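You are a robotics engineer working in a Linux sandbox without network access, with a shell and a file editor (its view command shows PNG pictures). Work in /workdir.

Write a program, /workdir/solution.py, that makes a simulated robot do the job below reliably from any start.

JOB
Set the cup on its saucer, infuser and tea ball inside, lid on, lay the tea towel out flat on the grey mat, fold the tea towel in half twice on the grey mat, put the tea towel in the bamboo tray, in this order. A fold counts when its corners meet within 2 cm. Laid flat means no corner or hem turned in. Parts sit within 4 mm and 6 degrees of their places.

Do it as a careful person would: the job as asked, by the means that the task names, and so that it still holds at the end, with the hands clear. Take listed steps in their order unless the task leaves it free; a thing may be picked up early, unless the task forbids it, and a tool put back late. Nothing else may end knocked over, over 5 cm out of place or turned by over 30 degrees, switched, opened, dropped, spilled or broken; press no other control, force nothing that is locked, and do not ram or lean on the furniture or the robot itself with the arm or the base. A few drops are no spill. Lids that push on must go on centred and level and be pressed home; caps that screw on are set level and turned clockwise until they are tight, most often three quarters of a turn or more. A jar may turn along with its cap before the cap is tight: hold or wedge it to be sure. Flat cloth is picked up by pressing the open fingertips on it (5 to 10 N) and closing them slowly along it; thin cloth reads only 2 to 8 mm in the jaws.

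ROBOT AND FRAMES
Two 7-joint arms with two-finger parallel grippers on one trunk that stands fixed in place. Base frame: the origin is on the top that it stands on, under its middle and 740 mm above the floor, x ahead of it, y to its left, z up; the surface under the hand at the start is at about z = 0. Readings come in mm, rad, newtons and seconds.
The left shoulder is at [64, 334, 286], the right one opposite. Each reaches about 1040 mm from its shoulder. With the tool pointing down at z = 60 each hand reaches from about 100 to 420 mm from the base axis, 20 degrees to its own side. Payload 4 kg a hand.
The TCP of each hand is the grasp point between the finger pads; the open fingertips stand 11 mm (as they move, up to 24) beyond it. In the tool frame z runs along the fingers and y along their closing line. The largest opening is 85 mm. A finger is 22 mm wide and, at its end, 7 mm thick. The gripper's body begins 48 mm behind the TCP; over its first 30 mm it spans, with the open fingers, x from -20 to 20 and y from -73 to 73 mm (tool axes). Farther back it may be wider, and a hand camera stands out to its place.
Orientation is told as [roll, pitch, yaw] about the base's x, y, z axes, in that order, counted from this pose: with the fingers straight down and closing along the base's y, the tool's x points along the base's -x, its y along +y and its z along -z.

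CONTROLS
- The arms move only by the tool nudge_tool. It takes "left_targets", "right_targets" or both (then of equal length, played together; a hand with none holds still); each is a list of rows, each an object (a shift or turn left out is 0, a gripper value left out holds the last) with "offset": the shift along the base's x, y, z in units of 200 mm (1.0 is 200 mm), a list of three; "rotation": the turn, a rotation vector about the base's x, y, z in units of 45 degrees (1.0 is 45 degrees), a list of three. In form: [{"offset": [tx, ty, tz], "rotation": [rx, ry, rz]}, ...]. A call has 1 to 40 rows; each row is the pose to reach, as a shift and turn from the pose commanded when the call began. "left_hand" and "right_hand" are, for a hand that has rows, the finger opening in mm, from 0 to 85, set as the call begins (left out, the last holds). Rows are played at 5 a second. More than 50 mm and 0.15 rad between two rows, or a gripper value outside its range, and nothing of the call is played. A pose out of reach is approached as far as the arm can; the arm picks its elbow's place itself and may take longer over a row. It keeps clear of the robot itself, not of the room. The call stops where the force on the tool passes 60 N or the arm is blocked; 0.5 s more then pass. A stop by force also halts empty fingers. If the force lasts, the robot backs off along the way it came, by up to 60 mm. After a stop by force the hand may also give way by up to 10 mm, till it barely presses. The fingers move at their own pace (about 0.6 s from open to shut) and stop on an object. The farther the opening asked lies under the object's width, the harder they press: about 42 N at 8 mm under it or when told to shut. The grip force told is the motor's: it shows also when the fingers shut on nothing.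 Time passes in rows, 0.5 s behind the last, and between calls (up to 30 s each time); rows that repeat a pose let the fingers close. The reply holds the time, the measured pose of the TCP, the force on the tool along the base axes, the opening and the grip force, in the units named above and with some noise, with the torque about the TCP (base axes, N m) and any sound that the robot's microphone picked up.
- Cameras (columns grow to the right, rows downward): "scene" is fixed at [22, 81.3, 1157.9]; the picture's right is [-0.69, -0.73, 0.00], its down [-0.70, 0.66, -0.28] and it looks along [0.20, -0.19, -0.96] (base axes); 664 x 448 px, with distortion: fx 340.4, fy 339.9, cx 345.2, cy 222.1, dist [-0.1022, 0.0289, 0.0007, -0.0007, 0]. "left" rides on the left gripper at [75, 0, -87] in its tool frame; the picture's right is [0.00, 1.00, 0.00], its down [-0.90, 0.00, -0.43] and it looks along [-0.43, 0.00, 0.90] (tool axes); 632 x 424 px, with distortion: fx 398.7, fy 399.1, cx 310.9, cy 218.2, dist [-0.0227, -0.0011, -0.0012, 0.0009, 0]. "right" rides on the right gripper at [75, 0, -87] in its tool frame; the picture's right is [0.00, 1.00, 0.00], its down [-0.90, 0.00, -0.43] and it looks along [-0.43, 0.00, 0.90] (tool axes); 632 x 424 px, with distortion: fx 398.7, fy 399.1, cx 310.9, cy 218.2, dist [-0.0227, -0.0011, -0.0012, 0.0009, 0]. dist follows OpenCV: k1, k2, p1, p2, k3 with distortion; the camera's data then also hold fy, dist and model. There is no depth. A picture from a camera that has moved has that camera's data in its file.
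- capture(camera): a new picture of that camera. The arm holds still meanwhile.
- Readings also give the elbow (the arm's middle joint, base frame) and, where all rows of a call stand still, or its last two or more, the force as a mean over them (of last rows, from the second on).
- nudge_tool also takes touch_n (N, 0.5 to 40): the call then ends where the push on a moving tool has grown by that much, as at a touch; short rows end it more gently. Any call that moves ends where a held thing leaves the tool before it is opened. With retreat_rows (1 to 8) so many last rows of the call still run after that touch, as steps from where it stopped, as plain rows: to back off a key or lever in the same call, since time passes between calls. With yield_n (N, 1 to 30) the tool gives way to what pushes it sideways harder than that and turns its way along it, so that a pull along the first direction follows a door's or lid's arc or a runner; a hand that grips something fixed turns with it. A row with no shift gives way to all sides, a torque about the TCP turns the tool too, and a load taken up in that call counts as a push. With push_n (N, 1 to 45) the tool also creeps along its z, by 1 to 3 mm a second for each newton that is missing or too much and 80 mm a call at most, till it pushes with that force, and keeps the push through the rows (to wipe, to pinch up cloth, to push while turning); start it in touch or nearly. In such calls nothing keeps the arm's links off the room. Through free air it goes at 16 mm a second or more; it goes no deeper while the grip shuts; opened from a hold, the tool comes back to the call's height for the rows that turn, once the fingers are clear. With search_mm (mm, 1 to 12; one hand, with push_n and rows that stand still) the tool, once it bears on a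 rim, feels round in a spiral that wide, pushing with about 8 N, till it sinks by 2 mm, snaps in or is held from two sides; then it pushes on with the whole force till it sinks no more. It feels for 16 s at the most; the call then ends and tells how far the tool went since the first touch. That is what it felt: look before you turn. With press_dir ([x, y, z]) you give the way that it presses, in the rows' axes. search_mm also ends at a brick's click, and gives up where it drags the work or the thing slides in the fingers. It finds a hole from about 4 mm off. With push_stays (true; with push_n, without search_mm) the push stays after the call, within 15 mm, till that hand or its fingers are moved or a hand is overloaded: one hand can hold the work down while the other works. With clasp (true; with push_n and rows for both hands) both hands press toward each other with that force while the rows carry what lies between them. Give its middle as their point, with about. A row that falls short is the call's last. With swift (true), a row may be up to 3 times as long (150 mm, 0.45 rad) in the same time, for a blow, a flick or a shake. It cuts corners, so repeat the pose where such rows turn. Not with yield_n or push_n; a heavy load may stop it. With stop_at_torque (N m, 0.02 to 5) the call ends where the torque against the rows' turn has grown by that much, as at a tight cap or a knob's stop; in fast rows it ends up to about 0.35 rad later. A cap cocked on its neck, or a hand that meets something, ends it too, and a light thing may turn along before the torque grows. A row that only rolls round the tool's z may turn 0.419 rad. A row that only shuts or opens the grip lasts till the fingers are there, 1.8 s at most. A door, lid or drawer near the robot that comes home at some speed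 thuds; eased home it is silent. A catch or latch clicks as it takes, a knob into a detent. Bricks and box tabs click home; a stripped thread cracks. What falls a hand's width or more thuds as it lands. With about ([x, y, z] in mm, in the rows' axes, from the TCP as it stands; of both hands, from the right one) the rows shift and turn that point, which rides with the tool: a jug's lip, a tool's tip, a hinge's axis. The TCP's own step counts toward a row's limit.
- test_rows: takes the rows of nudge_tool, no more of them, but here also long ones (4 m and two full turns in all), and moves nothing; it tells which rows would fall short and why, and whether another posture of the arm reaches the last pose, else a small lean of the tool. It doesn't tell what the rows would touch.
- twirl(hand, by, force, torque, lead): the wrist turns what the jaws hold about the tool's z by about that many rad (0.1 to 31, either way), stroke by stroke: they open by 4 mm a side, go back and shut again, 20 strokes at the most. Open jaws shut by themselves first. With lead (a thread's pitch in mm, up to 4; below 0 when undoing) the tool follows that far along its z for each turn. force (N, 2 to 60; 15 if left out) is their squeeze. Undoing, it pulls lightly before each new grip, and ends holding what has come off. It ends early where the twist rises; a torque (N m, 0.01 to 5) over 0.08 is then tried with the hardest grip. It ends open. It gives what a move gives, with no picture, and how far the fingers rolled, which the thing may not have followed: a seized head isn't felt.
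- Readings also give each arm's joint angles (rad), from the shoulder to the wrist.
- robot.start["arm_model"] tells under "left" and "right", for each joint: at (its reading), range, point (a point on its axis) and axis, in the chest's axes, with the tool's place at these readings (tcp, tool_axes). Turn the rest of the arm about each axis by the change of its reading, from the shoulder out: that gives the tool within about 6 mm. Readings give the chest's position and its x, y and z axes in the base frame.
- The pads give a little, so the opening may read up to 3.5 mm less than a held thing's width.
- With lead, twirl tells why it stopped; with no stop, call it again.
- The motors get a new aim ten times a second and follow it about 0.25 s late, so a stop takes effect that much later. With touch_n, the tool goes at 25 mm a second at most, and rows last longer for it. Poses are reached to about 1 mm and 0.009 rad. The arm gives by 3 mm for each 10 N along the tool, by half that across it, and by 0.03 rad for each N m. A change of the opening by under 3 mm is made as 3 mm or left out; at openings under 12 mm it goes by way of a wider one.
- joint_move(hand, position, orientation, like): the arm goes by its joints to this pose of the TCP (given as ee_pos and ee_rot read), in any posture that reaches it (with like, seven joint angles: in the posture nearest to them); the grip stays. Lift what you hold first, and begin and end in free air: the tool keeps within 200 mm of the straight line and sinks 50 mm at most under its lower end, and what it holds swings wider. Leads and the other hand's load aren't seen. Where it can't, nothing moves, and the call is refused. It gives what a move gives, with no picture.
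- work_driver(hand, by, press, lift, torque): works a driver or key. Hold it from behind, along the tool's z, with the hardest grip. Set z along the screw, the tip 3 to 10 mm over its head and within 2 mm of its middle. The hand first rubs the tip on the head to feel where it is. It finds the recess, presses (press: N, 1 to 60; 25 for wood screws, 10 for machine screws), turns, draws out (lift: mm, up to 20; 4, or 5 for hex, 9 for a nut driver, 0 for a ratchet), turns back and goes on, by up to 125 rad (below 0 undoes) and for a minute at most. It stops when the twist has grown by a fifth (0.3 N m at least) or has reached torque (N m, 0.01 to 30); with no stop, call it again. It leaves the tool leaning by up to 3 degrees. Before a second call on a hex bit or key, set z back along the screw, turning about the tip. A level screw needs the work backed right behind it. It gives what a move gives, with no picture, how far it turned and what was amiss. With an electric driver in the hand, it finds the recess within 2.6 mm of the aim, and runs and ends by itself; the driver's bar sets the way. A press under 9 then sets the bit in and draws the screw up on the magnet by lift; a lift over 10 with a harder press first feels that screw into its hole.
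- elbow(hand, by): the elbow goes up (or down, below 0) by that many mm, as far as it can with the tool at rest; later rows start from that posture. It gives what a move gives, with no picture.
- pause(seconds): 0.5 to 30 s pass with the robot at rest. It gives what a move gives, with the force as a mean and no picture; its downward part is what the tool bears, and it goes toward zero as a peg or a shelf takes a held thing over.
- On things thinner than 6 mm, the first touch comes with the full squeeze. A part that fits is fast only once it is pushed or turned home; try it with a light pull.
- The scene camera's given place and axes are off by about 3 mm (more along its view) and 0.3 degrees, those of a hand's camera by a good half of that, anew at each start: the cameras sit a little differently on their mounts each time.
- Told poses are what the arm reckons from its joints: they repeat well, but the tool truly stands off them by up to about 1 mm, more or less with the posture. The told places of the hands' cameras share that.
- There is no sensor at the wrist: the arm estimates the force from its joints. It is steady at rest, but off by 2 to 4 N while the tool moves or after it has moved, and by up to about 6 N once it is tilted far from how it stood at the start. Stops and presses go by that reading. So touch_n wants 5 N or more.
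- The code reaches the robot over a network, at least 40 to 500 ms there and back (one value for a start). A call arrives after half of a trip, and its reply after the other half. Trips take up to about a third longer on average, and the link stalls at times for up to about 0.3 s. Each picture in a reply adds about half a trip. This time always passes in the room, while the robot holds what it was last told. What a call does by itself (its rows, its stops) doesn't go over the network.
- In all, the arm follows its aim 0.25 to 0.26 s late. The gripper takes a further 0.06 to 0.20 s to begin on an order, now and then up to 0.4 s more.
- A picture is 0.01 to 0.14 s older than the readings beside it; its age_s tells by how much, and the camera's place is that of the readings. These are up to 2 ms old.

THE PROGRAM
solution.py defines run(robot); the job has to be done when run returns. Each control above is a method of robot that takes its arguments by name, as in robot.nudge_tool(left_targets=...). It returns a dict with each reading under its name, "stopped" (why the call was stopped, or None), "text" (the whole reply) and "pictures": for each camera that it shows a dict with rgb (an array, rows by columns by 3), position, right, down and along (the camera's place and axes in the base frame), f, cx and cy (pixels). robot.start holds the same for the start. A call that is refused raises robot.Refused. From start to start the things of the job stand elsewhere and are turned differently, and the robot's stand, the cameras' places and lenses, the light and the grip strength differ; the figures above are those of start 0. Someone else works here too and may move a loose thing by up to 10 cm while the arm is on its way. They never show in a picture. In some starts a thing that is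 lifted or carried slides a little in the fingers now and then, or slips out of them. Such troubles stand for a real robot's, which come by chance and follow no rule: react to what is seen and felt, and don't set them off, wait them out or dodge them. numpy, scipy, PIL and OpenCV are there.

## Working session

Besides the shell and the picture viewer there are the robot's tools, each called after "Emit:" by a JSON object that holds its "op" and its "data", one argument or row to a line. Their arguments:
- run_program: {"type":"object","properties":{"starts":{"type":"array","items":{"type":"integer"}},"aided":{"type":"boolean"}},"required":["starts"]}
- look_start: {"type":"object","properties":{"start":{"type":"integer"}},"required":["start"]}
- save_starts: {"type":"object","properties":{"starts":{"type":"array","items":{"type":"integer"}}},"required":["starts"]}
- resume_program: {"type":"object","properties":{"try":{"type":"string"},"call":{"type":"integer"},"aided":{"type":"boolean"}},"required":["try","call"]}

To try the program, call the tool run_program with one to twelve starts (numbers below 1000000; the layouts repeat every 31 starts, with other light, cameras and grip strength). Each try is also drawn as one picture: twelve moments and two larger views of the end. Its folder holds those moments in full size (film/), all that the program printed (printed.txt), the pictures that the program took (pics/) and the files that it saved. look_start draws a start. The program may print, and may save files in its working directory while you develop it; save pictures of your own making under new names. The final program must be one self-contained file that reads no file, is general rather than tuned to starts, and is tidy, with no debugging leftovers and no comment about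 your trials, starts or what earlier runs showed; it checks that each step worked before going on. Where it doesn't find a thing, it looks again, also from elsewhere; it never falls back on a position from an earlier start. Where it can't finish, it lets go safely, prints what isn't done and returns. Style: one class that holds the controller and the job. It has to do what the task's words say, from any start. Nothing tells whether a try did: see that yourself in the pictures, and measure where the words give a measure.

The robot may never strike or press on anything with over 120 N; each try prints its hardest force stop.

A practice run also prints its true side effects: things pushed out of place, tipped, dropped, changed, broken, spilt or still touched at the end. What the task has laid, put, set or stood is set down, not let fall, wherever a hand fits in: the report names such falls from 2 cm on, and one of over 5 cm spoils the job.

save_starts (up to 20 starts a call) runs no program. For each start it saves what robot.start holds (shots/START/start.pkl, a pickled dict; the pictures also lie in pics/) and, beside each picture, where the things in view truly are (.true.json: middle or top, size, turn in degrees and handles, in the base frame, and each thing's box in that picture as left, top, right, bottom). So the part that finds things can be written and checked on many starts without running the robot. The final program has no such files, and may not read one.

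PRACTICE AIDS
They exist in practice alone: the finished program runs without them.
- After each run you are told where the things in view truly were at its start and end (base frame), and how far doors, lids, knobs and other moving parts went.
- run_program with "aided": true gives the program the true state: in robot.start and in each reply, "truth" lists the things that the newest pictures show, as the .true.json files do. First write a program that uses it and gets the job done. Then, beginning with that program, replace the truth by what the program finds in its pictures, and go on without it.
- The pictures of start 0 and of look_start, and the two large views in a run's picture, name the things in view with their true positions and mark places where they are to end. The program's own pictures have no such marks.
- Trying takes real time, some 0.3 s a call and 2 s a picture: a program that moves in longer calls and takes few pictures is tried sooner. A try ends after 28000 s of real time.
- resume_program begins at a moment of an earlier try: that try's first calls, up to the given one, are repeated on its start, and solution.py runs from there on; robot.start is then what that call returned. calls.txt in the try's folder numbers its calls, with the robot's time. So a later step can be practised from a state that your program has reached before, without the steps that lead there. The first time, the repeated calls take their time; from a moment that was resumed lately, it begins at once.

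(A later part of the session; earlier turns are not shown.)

```bash
cd /workdir/dev; sed -n 1,420p p_cloth.py
```

```text
    # ------------------------------------------------------- looking at the towel

    def site_point(self, across, along, height=0.0):
        """A point given from the middle of the towel's site; across leads from the left hand to the right."""
        return self.site + across * self.across + along * self.along + height * UP

    def look_at_towel(self, hand, point, yaw, distance, height=2.0):
        return self.see_towel(self.look(hand, point, yaw, distance, -20 if hand == "left" else -12), point, height)

    def survey_towel(self, point, distance=570, height=2.0):
        """Look at the towel where it should lie, and search for it if it does not show there whole."""
        towel = self.look_at_towel("left", point, self.azimuth(self.across) + 180, distance, height)
        return towel if towel and towel["whole"] else self.search_towel(height)

    def search_towel(self, height=2.0):
        """Look for the towel with the right hand, wherever the overhead camera or the last look suggests."""
        self.move({hand: self.retire(hand) for hand in HANDS})
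        around = self.site_point(250, -120)
        towel = self.see_towel(self.capture("scene"), around)
        for yaw in (180, 135, 225):
            around = towel["centre"] if towel else around
            towel = self.look_at_towel("right", around, yaw, 530, height) or towel
            if towel and towel["whole"]:
                break
        if not towel:
            raise Trouble("the towel is not to be seen")
        return towel

    # --------------------------------------------------------- pinching the towel

    def table_pose(self, hand, point, yaw, pitch):
        """The pose that sets both fingertips on the table about the point."""
        return self.make_pose(hand, point * [1, 1, 0] + 11 * np.sin(np.radians(abs(pitch))) * UP, yaw, pitch)

    def pinch_poses(self, hand, point, closing, opening=PINCH):
        """The table poses that close along that line, in reach and clear of all else."""
        poses = []
        for side in (90, -90):
            for pitch in sorted(range(-36, 37, 3), key=abs):
                pose = self.table_pose(hand, point, self.azimuth(closing) + side, pitch)
                if (25 < self.twist(hand, pose) < 335 and self.in_reach(hand, pose)
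                        and self.clearance(pose, opening, self.obstacles()) > 1):
                    poses.append(pose)
                    break
        return poses

    def tip_pinches(self, hand, tip, hem=None):
        """Ways to pinch a tip, as (cost, pose); best is to close square to a hem that leaves it in that direction."""
        middle = self.unit(tip["sides"][0] + tip["sides"][1])
        grips = [(40, tip["point"] + 22 * middle, middle), (90, tip["point"] + 20 * middle, np.cross(UP, middle))]
        if tip["score"] > SURE or hem is not None and tip["sides"][0] @ tip["sides"][1] < 0.3:
            for edge in tip["sides"]:
                inward = self.unit(middle - (middle @ edge) * edge)
                grips += [(deeper + (0 if hem is None or edge @ hem > 0.7 else 70),
                           tip["point"] + (14 + deeper) * edge + 16 * inward, inward) for deeper in (0, 12)]
        return [(cost + 3 * abs(pose[4]), pose)
                for cost, point, closing in grips for pose in self.pinch_poses(hand, point, closing)]

    def strain(self, hand, yaw, points):
        """A cost for how near the wrist comes to its stops at those points, and the hand to other things at the last."""
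        worst = max(abs(yaw - self.bearing(hand, point) - 180) for point in points)
        room = self.clearance(np.r_[points[-1], yaw, 0, 0], PINCH, self.obstacles())
        return 0.3 * worst + 3 * max(0, worst - 140) + 2 * max(0, -room)

    def approach(self, poses, opening):
        """Bring the opened hands over those poses; any other free hand makes way."""
        for hand in set(HANDS) - set(poses) - self.holding:
            if self.gap(self.pose(hand), self.rest_pose(hand)) > 20:
                self.go({hand: self.retire(hand)})
        self.go({hand: self.shifted(pose, 150 * UP) for hand, pose in poses.items()}, opening=opening)
        for hand in poses:
            self.straighten(hand)
        self.go({hand: self.shifted(pose, 12 * UP) for hand, pose in poses.items()})

    def pinch(self, poses, opening=PINCH):
        """Press the open fingertips on the cloth and shut them."""
        self.approach(poses, opening)
        for hand, pose in poses.items():
            self.holding.add(hand)
            self.move({hand: self.shifted(pose, -10 * UP)}, step=5, rigid=True, touch_n=6)
            self.grip([hand], 0, hold=1, push_n=8)
            self.check_hold()

    def catch_flap(self, hand, pose):
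        """Shut the fingers just above the table; they take a corner that stands up there by its two faces."""
        self.approach({hand: pose}, WIDE)
        self.go({hand: self.shifted(pose, 3 * UP)}, rigid=True)
        self.grip([hand], 0, hold=1)
        if self.width(hand) > 0.7:
            self.holding.add(hand)

    def check_hold(self):
        if not all(0.7 < self.width(hand) < 25 for hand in self.holding):
            raise Trouble("the towel is not in the fingers")

    def carry(self, paths, **options):
        """A move with the towel in the fingers."""
        self.go(paths, **options)
        self.check_hold()

    def let_go(self, hands, opening=PINCH):
        self.grip(hands, opening)
        self.holding -= set(hands)
        self.move({hand: self.shifted(self.pose(hand), -60 * self.fingers(self.pose(hand))) for hand in hands})

    def put_down_towel(self):
        """Lower whatever still hangs in the fingers onto the site and let go."""
        for hand in sorted(self.holding, key=lambda hand: (self.width(hand) > 0.7, self.pose(hand)[5] > 38)):
            pose = self.pose(hand)
            hanging = self.holding == {hand} and self.width(hand) > 0.7 and pose[2] > 30
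            if hand == "left" and pose[5] > 38:
                if hanging:
                    self.move({hand: [self.turning_pose(), self.side_pose(self.site_point(0, -20, 20), 90, 50)]}, rigid=True)
                self.leave_side()
                continue
            if hanging:
                side = -1 if hand == "left" else 1
                course = self.site_point(60 * side, 120, max(pose[2], 130)), self.site_point(90 * side, -60, 12)
                if self.move({hand: [np.r_[point, pose[3], 0, 0] for point in course]}) == "fell short":
                    self.straighten(hand)
                    self.move({hand: np.r_[course[1], pose[3], 0, 0]})
            self.let_go([hand])
            self.move({hand: self.retire(hand)})

    # -------------------------------------------------------- spreading the towel

    def pair_path(self, stations):
        """Waypoints for both hands from pairs of points; each hand turns with the line between the two."""
        poses = {hand: self.pose(hand) for hand in HANDS}
        start = self.azimuth(poses["right"] - poses["left"])
        paths = {hand: [] for hand in HANDS}
        for points in stations:
            turn = self.wrapped(self.azimuth(points[1] - points[0]) - start)
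            for hand, point in zip(HANDS, points):
                pose = self.eased(hand, np.r_[point, poses[hand][3] + turn, 0.0, 0.0])
                paths[hand].append(self.cleared(hand, pose, PINCH))
        return paths

    @staticmethod
    def station(middle, direction, width):
        return middle - width / 2 * direction, middle + width / 2 * direction

    def pair_station(self):
        left, right = self.pose("left")[:3], self.pose("right")[:3]
        return (left + right) / 2, self.unit((right - left) * [1, 1, 0]), self.gap(left, right)

    def carry_pair(self, middle, direction):
        """Lift what both hands hold and bring it to hang there."""
        start, first, width = self.pair_station()
        turn = self.wrapped(self.azimuth(direction) - self.azimuth(first))
        start[2] = max(start[2], 200)
        self.carry(self.pair_path([
            self.station(start + (middle - start) * share, self.heading(self.azimuth(first) + turn * share), width - 6)
            for share in np.linspace(0, 1, 2 + int(abs(turn) / 30))]))

    def pull_taut(self):
        """Move the hands apart until the cloth between them pulls; returns their distance."""
        middle, direction, _ = self.pair_station()
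        self.move(self.pair_path([self.station(middle, direction, np.hypot(LONG, SHORT))]), step=4.5, touch_n=5)
        self.check_hold()
        return self.pair_station()[2]

    def hem_course(self):
        """The places that the middle of a held short hem passes as the towel is laid.

        The towel is drawn over the table's edge first, so that its far hem trails.
        """
        return [self.site_point(0, along, height)
                for along, height in ((150, 380), (270, 365), (270, 325), (150, 290), (-102, 35), (-140, 20))]

    def hem_stations(self, hand):
        """The points that this hand passes as it lays the towel by a short hem."""
        return [self.station(place, self.across, SHORT - 30)[HANDS.index(hand)] for place in self.hem_course()]

    def lay_by_hem(self, width):
        """Draw the towel, hanging by a short hem, down onto its site; the opened fingers sweep that hem outward."""
        self.go(self.pair_path([self.station(place, self.across, width - 10) for place in self.hem_course()[1:]]), step=38)
        self.grip(HANDS, PINCH)
        self.holding.clear()
        self.move({hand: [self.shifted(self.pose(hand), -ahead * self.along - 10 * UP) for ahead in (10, 52)]
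                   for hand in HANDS}, step=18)

    def lay_for_next_corner(self, width):
        """Draw the towel, hanging by a diagonal or a long hem, down so that a free corner trails onto the site."""
        if width > LONG:
            turn, course = 0, ((-165, 240, 290, 10), (-160, 170, 215, 10), (-135, -20, 100, 15), (-115, -130, 8, 45))
        else:
            turn, course = -35, ((125, 213, 330, 10), (50, 105, 235, 10), (-89, -93, 35, 10), (-115, -130, 8, 10))
        direction = self.heading(self.azimuth(self.across) + turn)
        self.carry(self.pair_path([(self.site_point(*left), self.site_point(*left) + (width - slack) * direction)
                                   for *left, slack in course]))

    def stretch_and_lay(self):
        """Stretch what both hands hold and lay the towel by it, once it is a short hem.

        Until then the right hand moves on from corner to corner, while the left one keeps its hold.
        """
        for _ in range(4):
            self.carry_pair(self.hem_course()[0], self.across)
            width = self.pull_taut()
            if width < SHORT:
                return self.lay_by_hem(width)
            self.lay_for_next_corner(width)
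            self.let_go(["right"])
            self.pinch({"right": self.second_corner("right")})
        raise Trouble("no short hem comes to hand")

    def hems(self, towel):
        """The stretches of the outline that may be free short hems, as (doubt, first tip, second tip)."""
        found = []
        for first, second in permutations(towel["tips"], 2):
            reach = second["point"] - first["point"]
            shortfall = SHORT - np.linalg.norm(reach)
            outline = np.roll(towel["outline"], -first["index"], 0)
            stretch = outline[:(second["index"] - first["index"]) % len(outline) + 1] - first["point"]
            bow = np.abs(self.cross(stretch, self.unit(reach))).max()
            doubt = np.logaddexp(0, [-first["odds"], -second["odds"]]).sum() + max(shortfall, bow) / 60
            if -12 < shortfall < 90 and bow < 45 and doubt < 4 * towel["area"] / (LONG * SHORT) - 0.8:
                found.append((doubt, first, second))
        return found

    def best_hem_hold(self, towel):
        """The best poses in which to take a free short hem, rather the far one, with both hands, or None."""
        choices = []
        for doubt, *tips in self.hems(towel):
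            for order in (tips, tips[::-1]):
                line = self.unit(order[1]["point"] - order[0]["point"])
                turn = self.wrapped(self.azimuth(self.across) - self.azimuth(line))
                if not -55 < turn < 110:
                    continue
                options = [[(cost + self.strain(hand, pose[3] + turn, self.hem_stations(hand)), pose)
                            for cost, pose in self.tip_pinches(hand, order[k], (1 - 2 * k) * line)]
                           for k, hand in enumerate(HANDS)]
                farness = (order[0]["point"] + order[1]["point"] - 2 * towel["centre"]) @ self.along
                choices += [(300 * doubt - farness / 4 + a + b, {"left": left, "right": right})
                            for a, left in options[0] for b, right in options[1]
                            if self.between_hands((left, right), PINCH) > 40]
        return min(choices, key=lambda choice: choice[0])[1] if choices else None

    def take_open_hem(self, towel, side):
        """Take the far (side 1) or near (side -1) hem of a towel that lies almost open.

        A corner that is turned in is caught by its flap if that lies on top.
        """
        _, across, along, _ = self.frame(towel)
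        turn, poses = self.wrapped(self.azimuth(self.across) - self.azimuth(across)), {}

        def easiest(hand, choices):
            return min(choices, key=lambda pose: self.strain(hand, pose[3] + turn, self.hem_stations(hand)) + 3 * abs(pose[4]))

        for hand, corner, edge in zip(HANDS, self.corners(towel)[[3, 2] if side > 0 else [0, 1]], (across, -across)):
            cut, diagonal = self.gap(corner, towel["outline"]).min(), self.unit(edge - side * along)
            choices = self.pinch_poses(hand, corner + cut * diagonal, diagonal, WIDE)
            if cut > FLAT and choices:
                self.catch_flap(hand, easiest(hand, choices))
            if hand not in self.holding:
                point = corner + max(cut - 5, 0) * diagonal - 16 * side * along
                choices = next(filter(None, (self.pinch_poses(hand, point + depth * edge, along) for depth in (14, 24, 36))), None)
                if not choices:
                    raise Trouble("the hem is out of reach")
                poses[hand] = easiest(hand, choices)
        if poses:
            self.pinch(poses)

    def drag_by_corner(self, towel):
        """Hang the towel from its likeliest corner in the right hand and draw it out over the mat."""
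        start, end = self.site_point(-120, 130, 480), self.site_point(265, -235, 8)
        choices = []
        for tip in towel["tips"]:
            turn = self.wrapped(self.azimuth(start - end) - self.azimuth(tip["sides"][0] + tip["sides"][1]))
            merit = 150 * tip["odds"] - 2 * max(0, self.outside(self.mat, tip["point"]) + 20) + self.random.uniform(0, 80)
            for cost, pose in self.tip_pinches("right", tip):
                yaw = self.make_pose("right", (start + end) / 2, pose[3] + turn)[3]
                choices.append((cost + self.strain("right", yaw, (start, end)) - merit, pose, yaw))
        if not choices:
            raise Trouble("no part of the towel is in reach")
        _, pose, yaw = min(choices, key=lambda choice: choice[0])
        self.pinch({"right": pose})
        above = np.r_[(pose[:2] + self.site[:2]) / 2, 440]
        self.carry({"right": [self.raised("right", 200), np.r_[above, (pose[3] + yaw) / 2, 0, 0], np.r_[start, yaw, 0, 0]]})
        self.carry({"right": np.r_[end, yaw, 0, 0]})

    def second_corner(self, hand):
        """A pinch for the free hand: best a corner a short hem away from the held one.

        The left hand, which begins, may also take the far end; the right one takes a corner that trails.
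        """
        view = (self.site_point(25, -30), 180, 570) if hand == "left" else (self.site_point(70, 40), 215, 450)
        towel = self.look_at_towel(hand, *view)
        held, choices = self.pose(OTHER[hand]), []
        for tip in towel["tips"] if towel else []:
            line = (tip["point"] - held[:3]) * (1 if hand == "right" else -1)
            distance = self.gap(tip["point"], held)
            if hand == "left":
                merit = 2 * distance + 300 * (tip["score"] > 0.8 and distance < LONG)
            elif line @ self.along > 110 and distance < LONG + 15:
                merit = -2 * abs(distance - SHORT + 20)
            else:
                continue
            turn = self.azimuth(self.across) - self.azimuth(line)
            merit += 100 * tip["odds"]
            choices += [(cost + self.strain(hand, pose[3] + turn, self.hem_stations(hand)) - merit, pose)
                        for cost, pose in self.tip_pinches(hand, tip, self.unit(held[:3] - tip["point"]))
                        if distance > 160 and self.between_hands((pose, held), PINCH) > 30]
        if not choices:
            raise Trouble("no second corner is in reach")
        return min(choices, key=lambda choice: choice[0])[1]

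    def flaws(self, towel):
        """How far the outline falls short at each corner of a towel that lies almost open on its site, or None."""
        _, across, _, size = self.frame(towel)
        if np.abs(size - [SHORT, LONG]).max() > 35 or across @ self.across < 0.94 or towel["area"] < 0.9 * size.prod():
            return None
        return self.gap(self.corners(towel)[:, None], towel["outline"]).min(1)

    def lies_flat(self, towel):
        """Whether the towel lies open on its site, with no corner or hem turned in."""
        middle, across, _, _ = self.frame(towel)
        offset, outline = middle - self.site, towel["outline"]
        if (self.flaws(towel) is None or across @ self.across < 0.98 or abs(offset @ self.across) > 35
                or offset @ self.along < -50 or self.outside(self.mat, outline).max() > 4):
            return False
        corners = self.corners(towel)
        sides = self.gap(corners, np.roll(corners, -1, 0))
        border = np.linspace(corners, np.roll(corners, -1, 0), 12, endpoint=False).reshape(-1, 1, 3)
        return (self.gap(border, outline).min(1).max() < FLAT
                and (sides - [SHORT, LONG, SHORT, LONG]).reshape(2, 2).mean(0).min() > -15)

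    def spread_towel(self, towel):
        """Lay the towel out flat on its site; returns how it lies.

        It is laid again by a hem for as long as that helps, else it is shaken out from one corner. Laying
        it by the far hem turns it over, which brings a corner that was turned under to the top.
        """
        best, patience, side = 0.0, 0, -1
        for _ in range(24):
            if self.lies_flat(towel):
                return towel
            share, flaws = towel["area"] / (LONG * SHORT), self.flaws(towel)
            best, patience = (share, 4) if share > best + 0.02 else (best, patience - 1)
            try:
                if flaws is not None and patience > 0:
                    side = -1 if side > 0 and flaws[:2].max() > FLAT > flaws[2:].max() else 1
                    self.take_open_hem(towel, side)
                else:
                    hold, side = patience > 3 and self.best_hem_hold(towel), -1
                    if not hold:
                        best = 0.0
                        self.drag_by_corner(towel)
                    self.pinch(hold or {"left": self.second_corner("left")})
                self.stretch_and_lay()
            except Trouble as trouble:
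                self.note(trouble)
                patience -= 1
            self.put_down_towel()
            towel = self.survey_towel(self.site_point(0, 5))
        raise Trouble("the towel does not lie flat")

    # ---------------------------------------------------------- folding the towel

    def check_fold(self, towel, wanted):
        """The folded towel's outline has to fill a rectangle of the wanted size."""
        if not towel or not towel["whole"]:
            raise Trouble("the folded towel is not to be seen")
        size = self.frame(towel)[3]
        if np.abs(size - wanted - 4).max() > 18 or towel["area"] < 0.84 * size.prod():
            raise Trouble("the fold came out crooked")
        return towel

    def edge_middle(self, towel, outward):
        """The middle of the towel's side that faces that way."""
        middle = self.frame(towel)[0]
        offsets = towel["outline"] - middle
        return middle + (offsets[np.abs(self.cross(offsets, outward)) < 20] @ outward).max() * outward

    def fold_once(self, towel):
        """Lift the towel by the middles of its long hems and lay the two halves down together."""
        _, across, along, _ = self.frame(towel)
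        corners, poses = self.corners(towel), {}
        for hand, inward, hem in zip(HANDS, (across, -across), (corners[[0, 3]], corners[[1, 2]])):
            middle = self.between_stripes(towel, hem.mean(0), along, STRIPE_PITCH * LONG, inward)
            choices = self.pinch_poses(hand, middle + 12 * inward, along)
            if not choices:
                raise Trouble("the long hems are out of reach")
            poses[hand] = min(choices, key=lambda pose: self.heading(pose[3]) @ across)
        self.pinch(poses)
        width = self.pair_station()[2]

        def course(*places):
            return self.pair_path([self.station(self.site_point(0, *place), self.across, width) for place in places])

        self.carry(course((0, 110), (60, 200), (265, 190), (265, 165)), step=30, hold=2)
        self.go(course((150, 137), (10, 16), (-5, 7)), step=25)
        self.let_go(HANDS, 30)
        return self.check_fold(self.survey_towel(self.site_point(0, 85), 470, 6), (SHORT, LONG / 2))

    def side_pose(self, point, swing, lean=SIDE_LEAN, opening=0.0):
        """The left hand's pose with one finger above the other and the lower fingertip at the point.

        The fingers point from the table's far edge toward the robot, unless they are swung from there.
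        """
        inward = self.azimuth(-self.along)
        upward = np.sin(np.radians(lean)) * UP + np.cos(np.radians(lean)) * self.heading(inward + swing)
        yaw = self.make_pose("left", self.site, inward)[3] + swing - 90
        return np.r_[point + opening / 2 * upward, yaw, 0.0, lean]

    def push_to_edge(self, towel, turn):
        """Press on the folded towel and slide it, with that turn, until its short hems stand out over the far edge.

        Returns how it then lies.
        """
        middle, across, _, _ = self.frame(towel)
        turn += self.wrapped(self.azimuth(self.across) - self.azimuth(across))
        goal = self.site_point(0, self.edge + OVERHANG - LONG / 4)
        while not self.in_reach("left", self.side_pose(goal + 100 * self.along + 15 * self.across, 0)):
            goal -= 5 * self.across
        pose = self.table_pose("right", middle, self.azimuth(-self.along) - turn / 2, 0)
        self.approach({"right": pose}, OPEN)
        self.move({"right": self.shifted(pose, -25 * UP)}, step=5, rigid=True, touch_n=5)
```

```bash
cd /workdir/dev; sed -n 420,560p p_cloth.py; cat p_clothvis.py harness.py z1.py
```

```text
        self.move({"right": self.shifted(pose, -25 * UP)}, step=5, rigid=True, touch_n=5)
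        self.grip(["right"], OPEN, hold=1, push_n=9)
        self.go({"right": self.pose("right") + np.r_[goal - middle, turn, 0, 0]}, step=13, rigid=True, push_n=9)
        wanted = (SHORT / 2 if abs(turn) > 45 else SHORT, LONG / 2)
        return self.check_fold(self.look_at_towel("right", goal, self.azimuth(-self.along), 430, 5), wanted)

    def clamp_hems(self, hems):
        """Take all layers at a point of the overhanging hems. The lower finger first feels for the table's edge."""
        across, reach = (hems - self.site) @ self.across, (hems - self.site) @ self.along

        def beside(along, height, swing=0):
            return self.side_pose(self.site_point(across, along, height), swing, opening=SIDE_OPENING)

        self.go({"left": self.way_up("left"), "right": self.rest_pose("right")}, opening=SIDE_OPENING)
        self.take_posture("left", self.turning_pose(), -0.8)
        self.holding.add("left")
        self.go({"left": [beside(reach + 10, 130, 45), beside(reach + 10, 40), beside(reach + 8, -20)]}, rigid=True)
        if not self.move({"left": beside(self.edge - 15, -20)}, step=4, rigid=True, touch_n=6):
            raise Trouble("the table's edge is not to be felt")
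        self.edge += (self.pose("left") - beside(self.edge, -20))[:3] @ self.along
        depth = max(reach - OVERHANG, self.edge)
        self.go({"left": [beside(depth + 4, -17), beside(depth + 4, 0)]}, step=6, rigid=True)
        self.move({"left": self.side_pose(self.site_point(across, depth, 8), 0)}, step=5, opening=0, hold=1, rigid=True)
        self.check_hold()
        self.probe(f"clamped {reach - self.edge:.0f}")

    def take_line(self, hems, fold):
        """Take the folded towel at both ends of a line from its hems to its first fold, where a pinch holds all layers."""
        self.clamp_hems(hems)
        self.pinch({"right": self.table_pose("right", fold + 9 * self.along, self.azimuth(-self.along), -8)})
        self.probe("pinched")

    def lay_over(self, rim, way, across, end):
        """Lift what hangs from the held line, give it a quarter turn and draw it toward the robot over a rim.

        The line then runs that way. Its middle ends so far across, back and up from the rim's place, with the
        left hand's lean as the last figure.
        """
        left, right, V = self.pose("left"), self.pose("right"), self.V
        span, aside = (left - right)[:3] @ self.along, (right - left)[:3] @ self.across
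        turn, trail = self.wrapped(self.azimuth(way) - self.azimuth(-self.along)), np.cross(UP, way)
        back, height, lean = end
        above = (left[:3] + right[:3]) / 2 * [1, 1, 0] - 40 * self.along + (rim[2] + 150) * UP
        outside = rim + 40 * trail + 150 * UP
        rising = [(above + share * (outside - above), share * turn, SIDE_LEAN, 0, 0, 10) for share in np.linspace(0, 1, 7)]
        hanging = [(rim + 40 * trail + V["hang"] * UP, turn, V["lean"], 0, 0, V["low"])]
        sinking = [(rim + across * way - far * trail + high * UP, turn, *rest) for far, high, *rest in (
            (60, V["hang"] - 27, V["lean"], 10, 0, V["low"]), (back - 40, height + 14, lean + 4, V["roll"], 6, 10),
            (back, height, lean, V["roll"], 10, rim[2] + height - rim[2] / 7 - 8))]
        for keys in (rising + hanging, sinking):
            paths = {hand: [] for hand in HANDS}
            for place, swing, lean, roll, ahead, low in keys:
                line = self.heading(self.azimuth(-self.along) + swing)
                point = place + span / 2 * line + (aside + ahead) * np.cross(UP, line) - low * UP
                paths["left"].append(self.side_pose(place - span / 2 * line, swing, lean))
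                paths["right"].append(self.eased("right", np.r_[point, right[3] + swing, 0, roll]))
            self.carry(paths, step=22, hold=2, rigid=True)
            self.probe("over")
        self.let_go(["right"], 22)
        self.leave_side()

    def leave_side(self):
        """Draw the left hand, which lies on its side, out of the cloth and set it upright."""
        pose = self.pose("left")
        self.grip(["left"], self.V["open"])
        self.holding.discard("left")
        swing, back = self.wrapped(pose[3] + 90 - self.azimuth(-self.along)), -self.heading(pose[3] + 90)
        path = [self.side_pose(pose[:3] + far * back + high * UP, swing, pose[5] - upright)
                for far, high, upright in ((26, 14, 7), (30, 60, 12), (10, 160, 12))]
        self.move({"left": path + [self.turning_pose()] * int(swing < 60)}, step=18, rigid=True)
        self.take_posture("left", self.rest_pose("left"))

    def turning_pose(self):
        """Where the left hand is laid on its side, or set upright again."""
        return self.side_pose(self.site_point(0, 170, 170), 90, 55)

    def fold_again(self, sheet):
        """Lift the folded sheet by its middle line and lay the two halves down together.

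        The left hand holds a little off the middle, since one half goes round its finger.
        """
        sheet = self.push_to_edge(sheet, 0)
        _, across, along, _ = self.frame(sheet)
        corners = self.corners(sheet)
        hems, fold = (self.between_stripes(sheet, side.mean(0), across, STRIPE_PITCH * SHORT, inward)
                      for side, inward in ((corners[2:], -along), (corners[:2], along)))
        self.take_line(hems + self.V["off"] * across, fold + self.V["roff"] * across)
        shift = min(30, self.outside(self.tray, self.site_point(0, 90)) - LONG / 4 - 18)
        self.lay_over(self.site_point(30, self.edge), self.across, shift - 30, (205, 12, 52))
        return self.check_fold(self.survey_towel(self.site_point(shift, 85), 400, 10), (LONG / 2, SHORT / 2))

    # --------------------------------------------------- putting the towel away

    def lay_in_tray(self, stack):
        """Lift the folded towel by its last fold and draw it over the tray's far rim."""
        stack = self.push_to_edge(stack, -90)
        across = self.frame(stack)[1]
        self.tray = self.find_tray([self.look("right", self.tray["centre"], self.azimuth(-self.along), 480)]) or self.tray
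        way = self.heading(self.azimuth(self.across) + (self.tray["yaw"] - self.azimuth(self.across) + 45) % 90 - 45)
        fold, _, _, hems = self.corners(stack)
        self.take_line(hems + self.V["in_l"] * across, fold + self.V["in_r"] * across)
        rim = self.tray["centre"] + self.tray["half"][1] * np.cross(UP, way) + self.tray["top"] * UP
        self.lay_over(rim + 8 * way, way, 0, (196, -7, 42))
        stack = self.look_at_towel("right", self.tray["centre"], self.azimuth(way) - 90, 370, 14)
        if self.outside(self.tray, self.check_fold(stack, (LONG / 2, SHORT / 2))["outline"]).max() > -4:
            raise Trouble("the towel lies on the tray's rim")

    # -------------------------------------------------------------------- the job

    def put_towel_away(self):
        """Spread and fold the towel and put it in the tray; after a mishap it is spread out anew."""
        self.plan_site()
        for _ in range(5):
            towel = self.spread_towel(self.search_towel())
            try:
                return self.lay_in_tray(self.fold_again(self.fold_once(towel)))
            except Trouble as trouble:
                self.note(trouble)
                self.put_down_towel()
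        raise Trouble("the towel does not come out neatly folded")

    def run(self):
        jobs = ["put the tea set together", "lay out, fold and put away the towel"]
        try:
            self.survey_table()
            self.assemble()
            jobs.pop(0)
            self.put_towel_away()
        except (Trouble, self.robot.Refused) as trouble:
            print(f"Not done: {'; '.join(jobs)} ({trouble}).")
            self.put_down_towel()
        self.move({hand: self.retire(hand) for hand in HANDS})

    # ---------------------------------------------------------- seeing the towel

    def see_towel(self, picture, around, height=2.0):
        """Outline and corners of the towel in a picture, or None."""
        image, seen, origin = self.top_view(picture, "rgb", [around[0], around[1], height], 400)
        image = cv2.GaussianBlur(image.astype(np.float32), (0, 0), 0.8)
        hue = (np.log((image[..., 2] + 10) / (image[..., 0] + 10)) - picture["grey"] @ [-1, 1, 0]) * seen
        if (hue > 0.5).sum() < 400:
            return None
        blue = np.clip((hue - np.median(hue[hue > 0.5]) + 0.5) / 0.4, 0, 1) * seen
        mask = cv2.morphologyEx((blue > 0.35).astype(np.uint8), cv2.MORPH_OPEN, np.ones((3, 3)))
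        mask = cv2.morphologyEx(mask, cv2.MORPH_CLOSE, cv2.getStructuringElement(cv2.MORPH_ELLIPSE, (15, 15)))
        ring = max(cv2.findContours(mask, cv2.RETR_EXTERNAL, cv2.CHAIN_APPROX_NONE)[0], key=cv2.contourArea)
        area = cv2.contourArea(ring, True)
        if abs(area) < 600:
            return None
        ring = ring[::int(np.sign(area)), 0].astype(float)
        ring = np.r_[ring, ring[:1]]
        walked = np.r_[0, np.cumsum(np.linalg.norm(np.diff(ring, axis=0), axis=1))]
        ring = np.stack([np.interp(np.arange(walked[-1]), walked, ring[:, k]) for k in (0, 1)], 1)
        clear = self.sample(cv2.erode(seen.astype(np.uint8), np.ones((9, 9))), ring[None])[0] > 0
        towel = {"outline": np.c_[ring + origin[:2], np.zeros(len(ring))], "area": abs(area), "whole": clear.all(),
                 "blue": blue, "origin": origin}
        towel["centre"] = towel["outline"].mean(0)
        towel["tips"] = [self.describe_tip(towel, index) for index in self.tip_indices(towel["outline"]) if clear[index]]
        return towel

    def frame(self, towel):
        """The least rectangle round the towel: middle, axes (across and along the site) and size along them."""
        middle, size, turn = cv2.minAreaRect(towel["outline"][:, :2].astype(np.float32))
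        quarters = round((self.azimuth(self.across) - turn) / 90)
        across = self.heading(turn + 90 * quarters)
        return np.r_[middle, 0.0], across, np.cross(UP, across), np.roll(size, quarters)

    def corners(self, towel):
        """Where the middle parts of the towel's four sides would meet, anticlockwise from the near left."""
        middle, across, along, size = self.frame(towel)
        points = np.stack([(towel["outline"] - middle) @ axis for axis in (across, along)], 1)
        lines = []
        for axis, side in ((0, -1), (1, -1), (0, 1), (1, 1)):
            part = points[(side * points[:, axis] > 0) & (np.abs(points[:, 1 - axis]) < 0.36 * size[1 - axis])]
            slope, offset = np.polyfit(part[:, 1 - axis], part[:, axis], 1)
            lines.append([*np.roll([1, -slope], axis), -offset])
        meets = np.cross(lines, np.roll(lines, -1, 0))
        return middle + meets[:, :2] / meets[:, 2:] @ [across, along]

    def between_stripes(self, towel, point, along, pitch, inward):
        """The place midway between two stripes that is nearest to a point of the towel's border."""
        steps = np.linspace(-1, 1, 80, endpoint=False) * pitch
        places = point - towel["origin"] + steps[:, None, None] * along + np.arange(5, 18)[:, None] * inward
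        wave = self.sample(towel["blue"], places).mean(1) @ np.exp(2j * np.pi * steps / pitch)
        return point + np.angle(wave) / (2 * np.pi) * pitch * along

    def tip_indices(self, outline):
        """Where an anticlockwise outline, one point a mm, comes to a point."""
        ahead, behind = np.roll(outline, -20, 0) - outline, np.roll(outline, 20, 0) - outline
        angle = np.degrees(np.arctan2(self.cross(ahead, behind), (ahead * behind).sum(1))) % 360
        sharpest = np.min([np.roll(angle, k) for k in range(-10, 11)], 0)
        return np.flatnonzero((angle < 145) & (angle == sharpest))

    def describe_tip(self, towel, index):
        """A point of the outline, with a score for how well the stripes there fit a corner of the towel.

        "odds" are the log odds that it is a corner, from that score, its sharpness and how far it stands out.
        """
        outline = towel["outline"]
        sides = [self.unit(outline[(index + 20 * way) % len(outline)] - outline[index]) for way in (1, -1)]
        tip = {"index": index, "point": outline[index], "sides": sides, "score": 0.0}
        bluntness = max(np.degrees(np.arccos(sides[0] @ sides[1])) - 92, 0)
        a, b = np.meshgrid(np.arange(2.0, 46), np.arange(2.0, 42))
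        stripes = np.maximum(np.clip(4.0 - np.abs(a + 0.5 - STRIPE * LONG), 0, 2),
                             np.clip(3.6 - np.abs(b + 0.5 - STRIPE * SHORT), 0, 2))
        for span in (22, 42):
            hems = []
            for way in (1, -1):
                points = outline[(index + way * np.arange(4, span)) % len(outline)]
                middle = points.mean(0)
                along = np.linalg.svd(points - middle, full_matrices=False)[2][0]
                hems.append((middle, along * np.sign(along @ (middle - outline[index])),
                             np.abs(self.cross(points - middle, along)).max()))
            (first, ahead, bow), (second, behind, other_bow) = hems
            if self.cross(ahead, behind) < 0.88 or max(bow, other_bow) > 2.5:
                continue
            point = first + ahead * self.cross(second - first, behind) / self.cross(ahead, behind)
            if self.gap(point, outline[index]) > 6:
                continue
            for long, short in ((ahead, behind), (behind, ahead)):
                places = point - towel["origin"] + a[..., None] * long + b[..., None] * short
                white = 1 - self.sample(towel["blue"], places)
                score = np.corrcoef(white.ravel(), stripes.ravel())[0, 1] if white.std() > 0.01 else 0.0
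                if score > tip["score"]:
                    tip.update(point=point, sides=[ahead, behind], score=score)
        tip["odds"] = (8 * max(tip["score"] - 0.45, 0) - 0.05 * bluntness
                       + 0.009 * self.gap(tip["point"], towel["centre"]) - 1)
        return tip


import time, os, pickle, traceback
np.set_printoptions(suppress=True, precision=1, linewidth=200)
_LOG = open('log.txt', 'w')
def log(*a): print(*a, file=_LOG, flush=True)
_Q = np.sqrt(.5)
def UV(p): return np.array([_Q*(p[0]-p[1]), _Q*(p[0]+p[1]), p[2]])
def WW(u, v, z=0): return np.array([_Q*(u+v), _Q*(v-u), z])
class Dev(TeaService):
    def __init__(s, robot):
        s.n = 0; s.tr = robot.start.get('truth'); s.k = 0; s.things = {}; s.T0=time.time()
        s.note_truth(robot.start)
        super().__init__(robot)
        if 'left_ee_pos' not in s.state: s.command('pause', seconds=.5)
    def note_truth(s, r):
        for x in r.get('truth') or []: s.things[x['name']] = x
    def command(s, name, **k):
        t = time.time(); r = super().command(name, **k); s.n += 1; s.note_truth(r)
        if name == 'capture':
            x = s.things.get('tea towel')
            log(f'#{s.n} cap', k['camera'], *([[UV(c).round().astype(int).tolist() for c in x['own_corners']], x['lies_open'], x['top_z']] if x and r.get('truth') else []))
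        else:
            ex = [l[:90] for l in r['text'].split('\n') if not l.startswith(('left', 'right', 'chest', 'time'))]
            hs = [h for h in HANDS if h+'_targets' in k or k.get('hand') == h]
            if name in ('joint_move', 'elbow'): ex.append(r[k['hand']+'_joint angles'])
            log(f"#{s.n} t={r.get('time_s')}", name if name!='nudge_tool' else '', *[f"{h[0].upper()}{UV(s.pose(h))} tw{s.twist(h,s.pose(h)):.0f} {s.pose(h)[4:].round()} w{s.width(h)} F{np.array(r[h+'_wrist_force']).round().astype(int)}" +(f" E{UV(r['right_elbow']).round()}" if h=='right' else '') for h in hs], *ex)
        return r
    def move(s, *a, **k):
        r = super().move(*a, **k)
        if r == 'fell short': log('   FELL SHORT', {h: UV(np.atleast_2d(p)[-1]) for h, p in a[0].items()}, {h: s.state[h+'_joint angles'] for h in a[0]})
        return r
    def see_towel(s, picture, around, *a, **k):
        t = super().see_towel(picture, around, *a, **k); s.k += 1
        if t:
            im, seen, org = s.top_view(picture, "rgb", [t['centre'][0], t['centre'][1], 2], 270)
            im = im[:, :, ::-1].copy(); im[~seen] //= 2
            px = lambda p: tuple((p-org)[:2].round().astype(int).tolist())
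            x = s.things.get('tea towel'); cs = np.array(x['own_corners']) if x else np.zeros((0, 3))
            for c in cs: cv2.circle(im, px(c), 6, (0, 0, 255), 1)
            im = im[::-1].copy()
            for tip in t['tips']:
                q = px(tip['point']); q = (q[0], im.shape[0]-1-q[1]); cv2.circle(im, q, 2, (0, 255, 0), -1)
                if tip['odds'] > -1.2: cv2.putText(im, f"{tip['odds']:.1f}", q, 0, .6, (0, 255, 255), 2)
            cv2.imwrite(f'v{s.k:02d}_{s.n}.png', im)
            pickle.dump(dict(picture={k: v for k, v in picture.items() if k != 'tones'}, around=around, cs=cs, open=x and x['lies_open']), open(f'v{s.k:02d}_{s.n}.pkl', 'wb'))
            log('   seen', s.k, 'whole', t['whole'], 'area %.3f' % (t['area']/LONG/SHORT), [(UV(p['point'])[:2].round().astype(int).tolist(), round(float(p['score']), 2)) for p in t['tips'] if p['score'] > .35])
        return t
    def truth_site(s):
        T = {x['name']: x for x in pickle.load(open('/workdir/dev/truths.pkl', 'rb'))[int(os.getcwd().split('start')[-1]) % 31]}
        s.across = s.heading(-45); s.along = s.heading(45)
        s.mat = s.block(T['grey mat']['top'], 135, (430, 270), 0, 0)
        s.tray = s.block(T['bamboo tray']['centre'], T['bamboo tray']['yaw'], (120, 120), 18, 28)
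        c = np.mean([T[n]['centre'] for n in ('tall tea cup', 'tea ball')], 0); sa = np.array(T['wooden saucer']['centre'])
        lo = max(UV(sa)[0]+52, UV(c)[0]+115); hi = UV(s.tray['centre'])[0]-124
        s.site = WW((lo+hi)/2, UV(s.mat['centre'])[1]+270-196); log('site', UV(s.site))
        s.tea_tray = s.block(c, T['tall tea cup']['yaw'], (100, 100), 10, 14); s.feet = {'saucer': sa*[1,1,0], 'lid': np.r_[sa[:2], 79]}
        s.mat_edge = (s.mat['centre']-s.site)@s.along+270; s.edge = s.mat_edge+20; s.free_side = (s.tea_tray['centre']-s.site)@s.across+110
        import json; s.grey = s.grey or {}
    def check_fold(s, t, w):
        import sys; who = sys._getframe(1).f_code.co_name
        if t: f = s.frame(t); log('   fold size', f[3], 'fill %.3f' % (t['area']/f[3].prod()), 'at', UV(f[0]), 'az %.1f' % s.azimuth(f[1]))
        x = s.things.get('tea towel')
        if x and s.tr and t:
            c = np.array(x['own_corners'])[getattr(s, 'roles', [0,1,2,3])]; e = np.linalg.norm(c[:, None]-c[None], axis=-1)
            if who == 'fold_once' or w[0] > 250: d = np.array([c[0]-c[1], c[3]-c[2]])@np.array([f[1], f[2], UP]).T; m = max(e[0, 1], e[2, 3])
            else: B = [f[1], -f[2]]; d = (c-c.mean(0)*[1,1,0])@np.array(B+[UP]).T; m = e.max()
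            log('   TRUE', who, 'spread', round(m), d.T.round().astype(int).tolist(), x['lies_open'], x['top_z'])
        return super().check_fold(t, w)
    def lies_flat(s, t):
        r = super().lies_flat(t); x = s.things.get('tea towel')
        if s.state['time_s'] > getattr(s, 'LIMIT', 1e9) and not r: raise Trouble('time')
        if t['area'] > .85*LONG*SHORT:
            f = s.frame(t); c = s.corners(t); true = ''
            if x and s.tr:
                cs = np.array(x['own_corners']); k = [np.argmin(s.gap(cs, p)) for p in c]; s.roles = [k[i] for i in (3, 0, 1, 2)]
                true = ' '.join('%d/%d' % ((p-cs[i])@s.unit(p-f[0]), cs[i][2]) for p, i in zip(c, k))
            log('   FLAT?', r, x and x['lies_open'], s.gap(c, np.roll(c, -1, 0)).round(), UV(f[0]-s.site)[:2].round(), 'az %.0f' % s.azimuth(f[1]), 'gaps', s.gap(c[:, None], t['outline']).min(1).round(), true)
        return r
    def see_part(s, picture, name, near, reach, loose=False):
        N = {'saucer':'wooden saucer','cup':'tall tea cup','infuser':'tea infuser','ball':'tea ball','lid':'tea cup lid'}
        r = super().see_part(picture, name, near, reach, loose); x = s.things.get(N[name])
        log('   see', name, reach, 'at', r[0], 'tilt %.1f match %.2f' % r[1:], 'err', x and r[0]-np.r_[x['centre'][:2], x['centre'][2]-PARTS[name]['height']/2], x and x['tilt'])
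        return r
    def plan_site(s):
        super().plan_site(); log('site', UV(s.site), 'az %.1f' % s.azimuth(s.across), 'mat', UV(s.mat['centre']), 'tray', UV(s.tray['centre']), s.tray['yaw'])
    V = dict(off=13, roff=1.5, open=16, lean=62, hang=112, low=10, roll=25, in_l=15, in_r=10); PROBE = False
    def probe(s, what):
        if s.PROBE:
            s.capture('left' if 'left' in s.holding else 'right'); x = s.things['tea towel']; (print if s.PROBE is True else log)('   PROBE', what, s.n, *[f"{h[0]}{s.width(h)} {UV(s.pose(h)).round()}" for h in sorted(s.holding)], [UV(c).round().astype(int).tolist() for c in np.array(x['own_corners'])[getattr(s, 'roles', [0,1,2,3])]])
    def note(s, t): log('!! trouble', t)
def traced(*names):
    for n in names:
        def wrap(f, n=n):
            def g(s, *a, **k):
                log('>>', n, *[x for x in a if isinstance(x, (str, int, float))]); r = f(s, *a, **k)
                if isinstance(r, (bool, float, np.floating, np.bool_)): log('<<', n, r)
                return r
            return g
        if hasattr(Dev, n): setattr(Dev, n, wrap(getattr(Dev, n)))
def run(robot):
    s = Dev(robot)
    try: experiment(s)
    except Exception: log(traceback.format_exc()); print('EXC', traceback.format_exc()[-300:])
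    log('real', round(time.time()-s.T0))
traced('find_parts','pick_up','set_down','put_back','check_stack','line_up','drag_by_corner','stretch_and_lay','pinch','pull_taut','lay_for_next_corner','lay_by_hem','search_towel','fold_once','fold_again','lay_in_tray','second_corner','best_hem_hold','take_open_hem','catch_flap')
def experiment(s):
    n=int(os.getcwd().split('start')[-1]); s.PROBE=2
    s.V=dict(s.V,**[dict(lean=62),dict(lean=70)][n%2]); log('>> variant',s.V['lean'])
    s.LIMIT=400; s.survey_table(); s.find_parts(); s.plan_site()
    try: s.lay_in_tray(s.fold_again(s.fold_once(s.spread_towel(s.search_towel()))))
    except Trouble as t: s.note(t); s.put_down_towel()
    log('DONE',s.state['time_s'])
```

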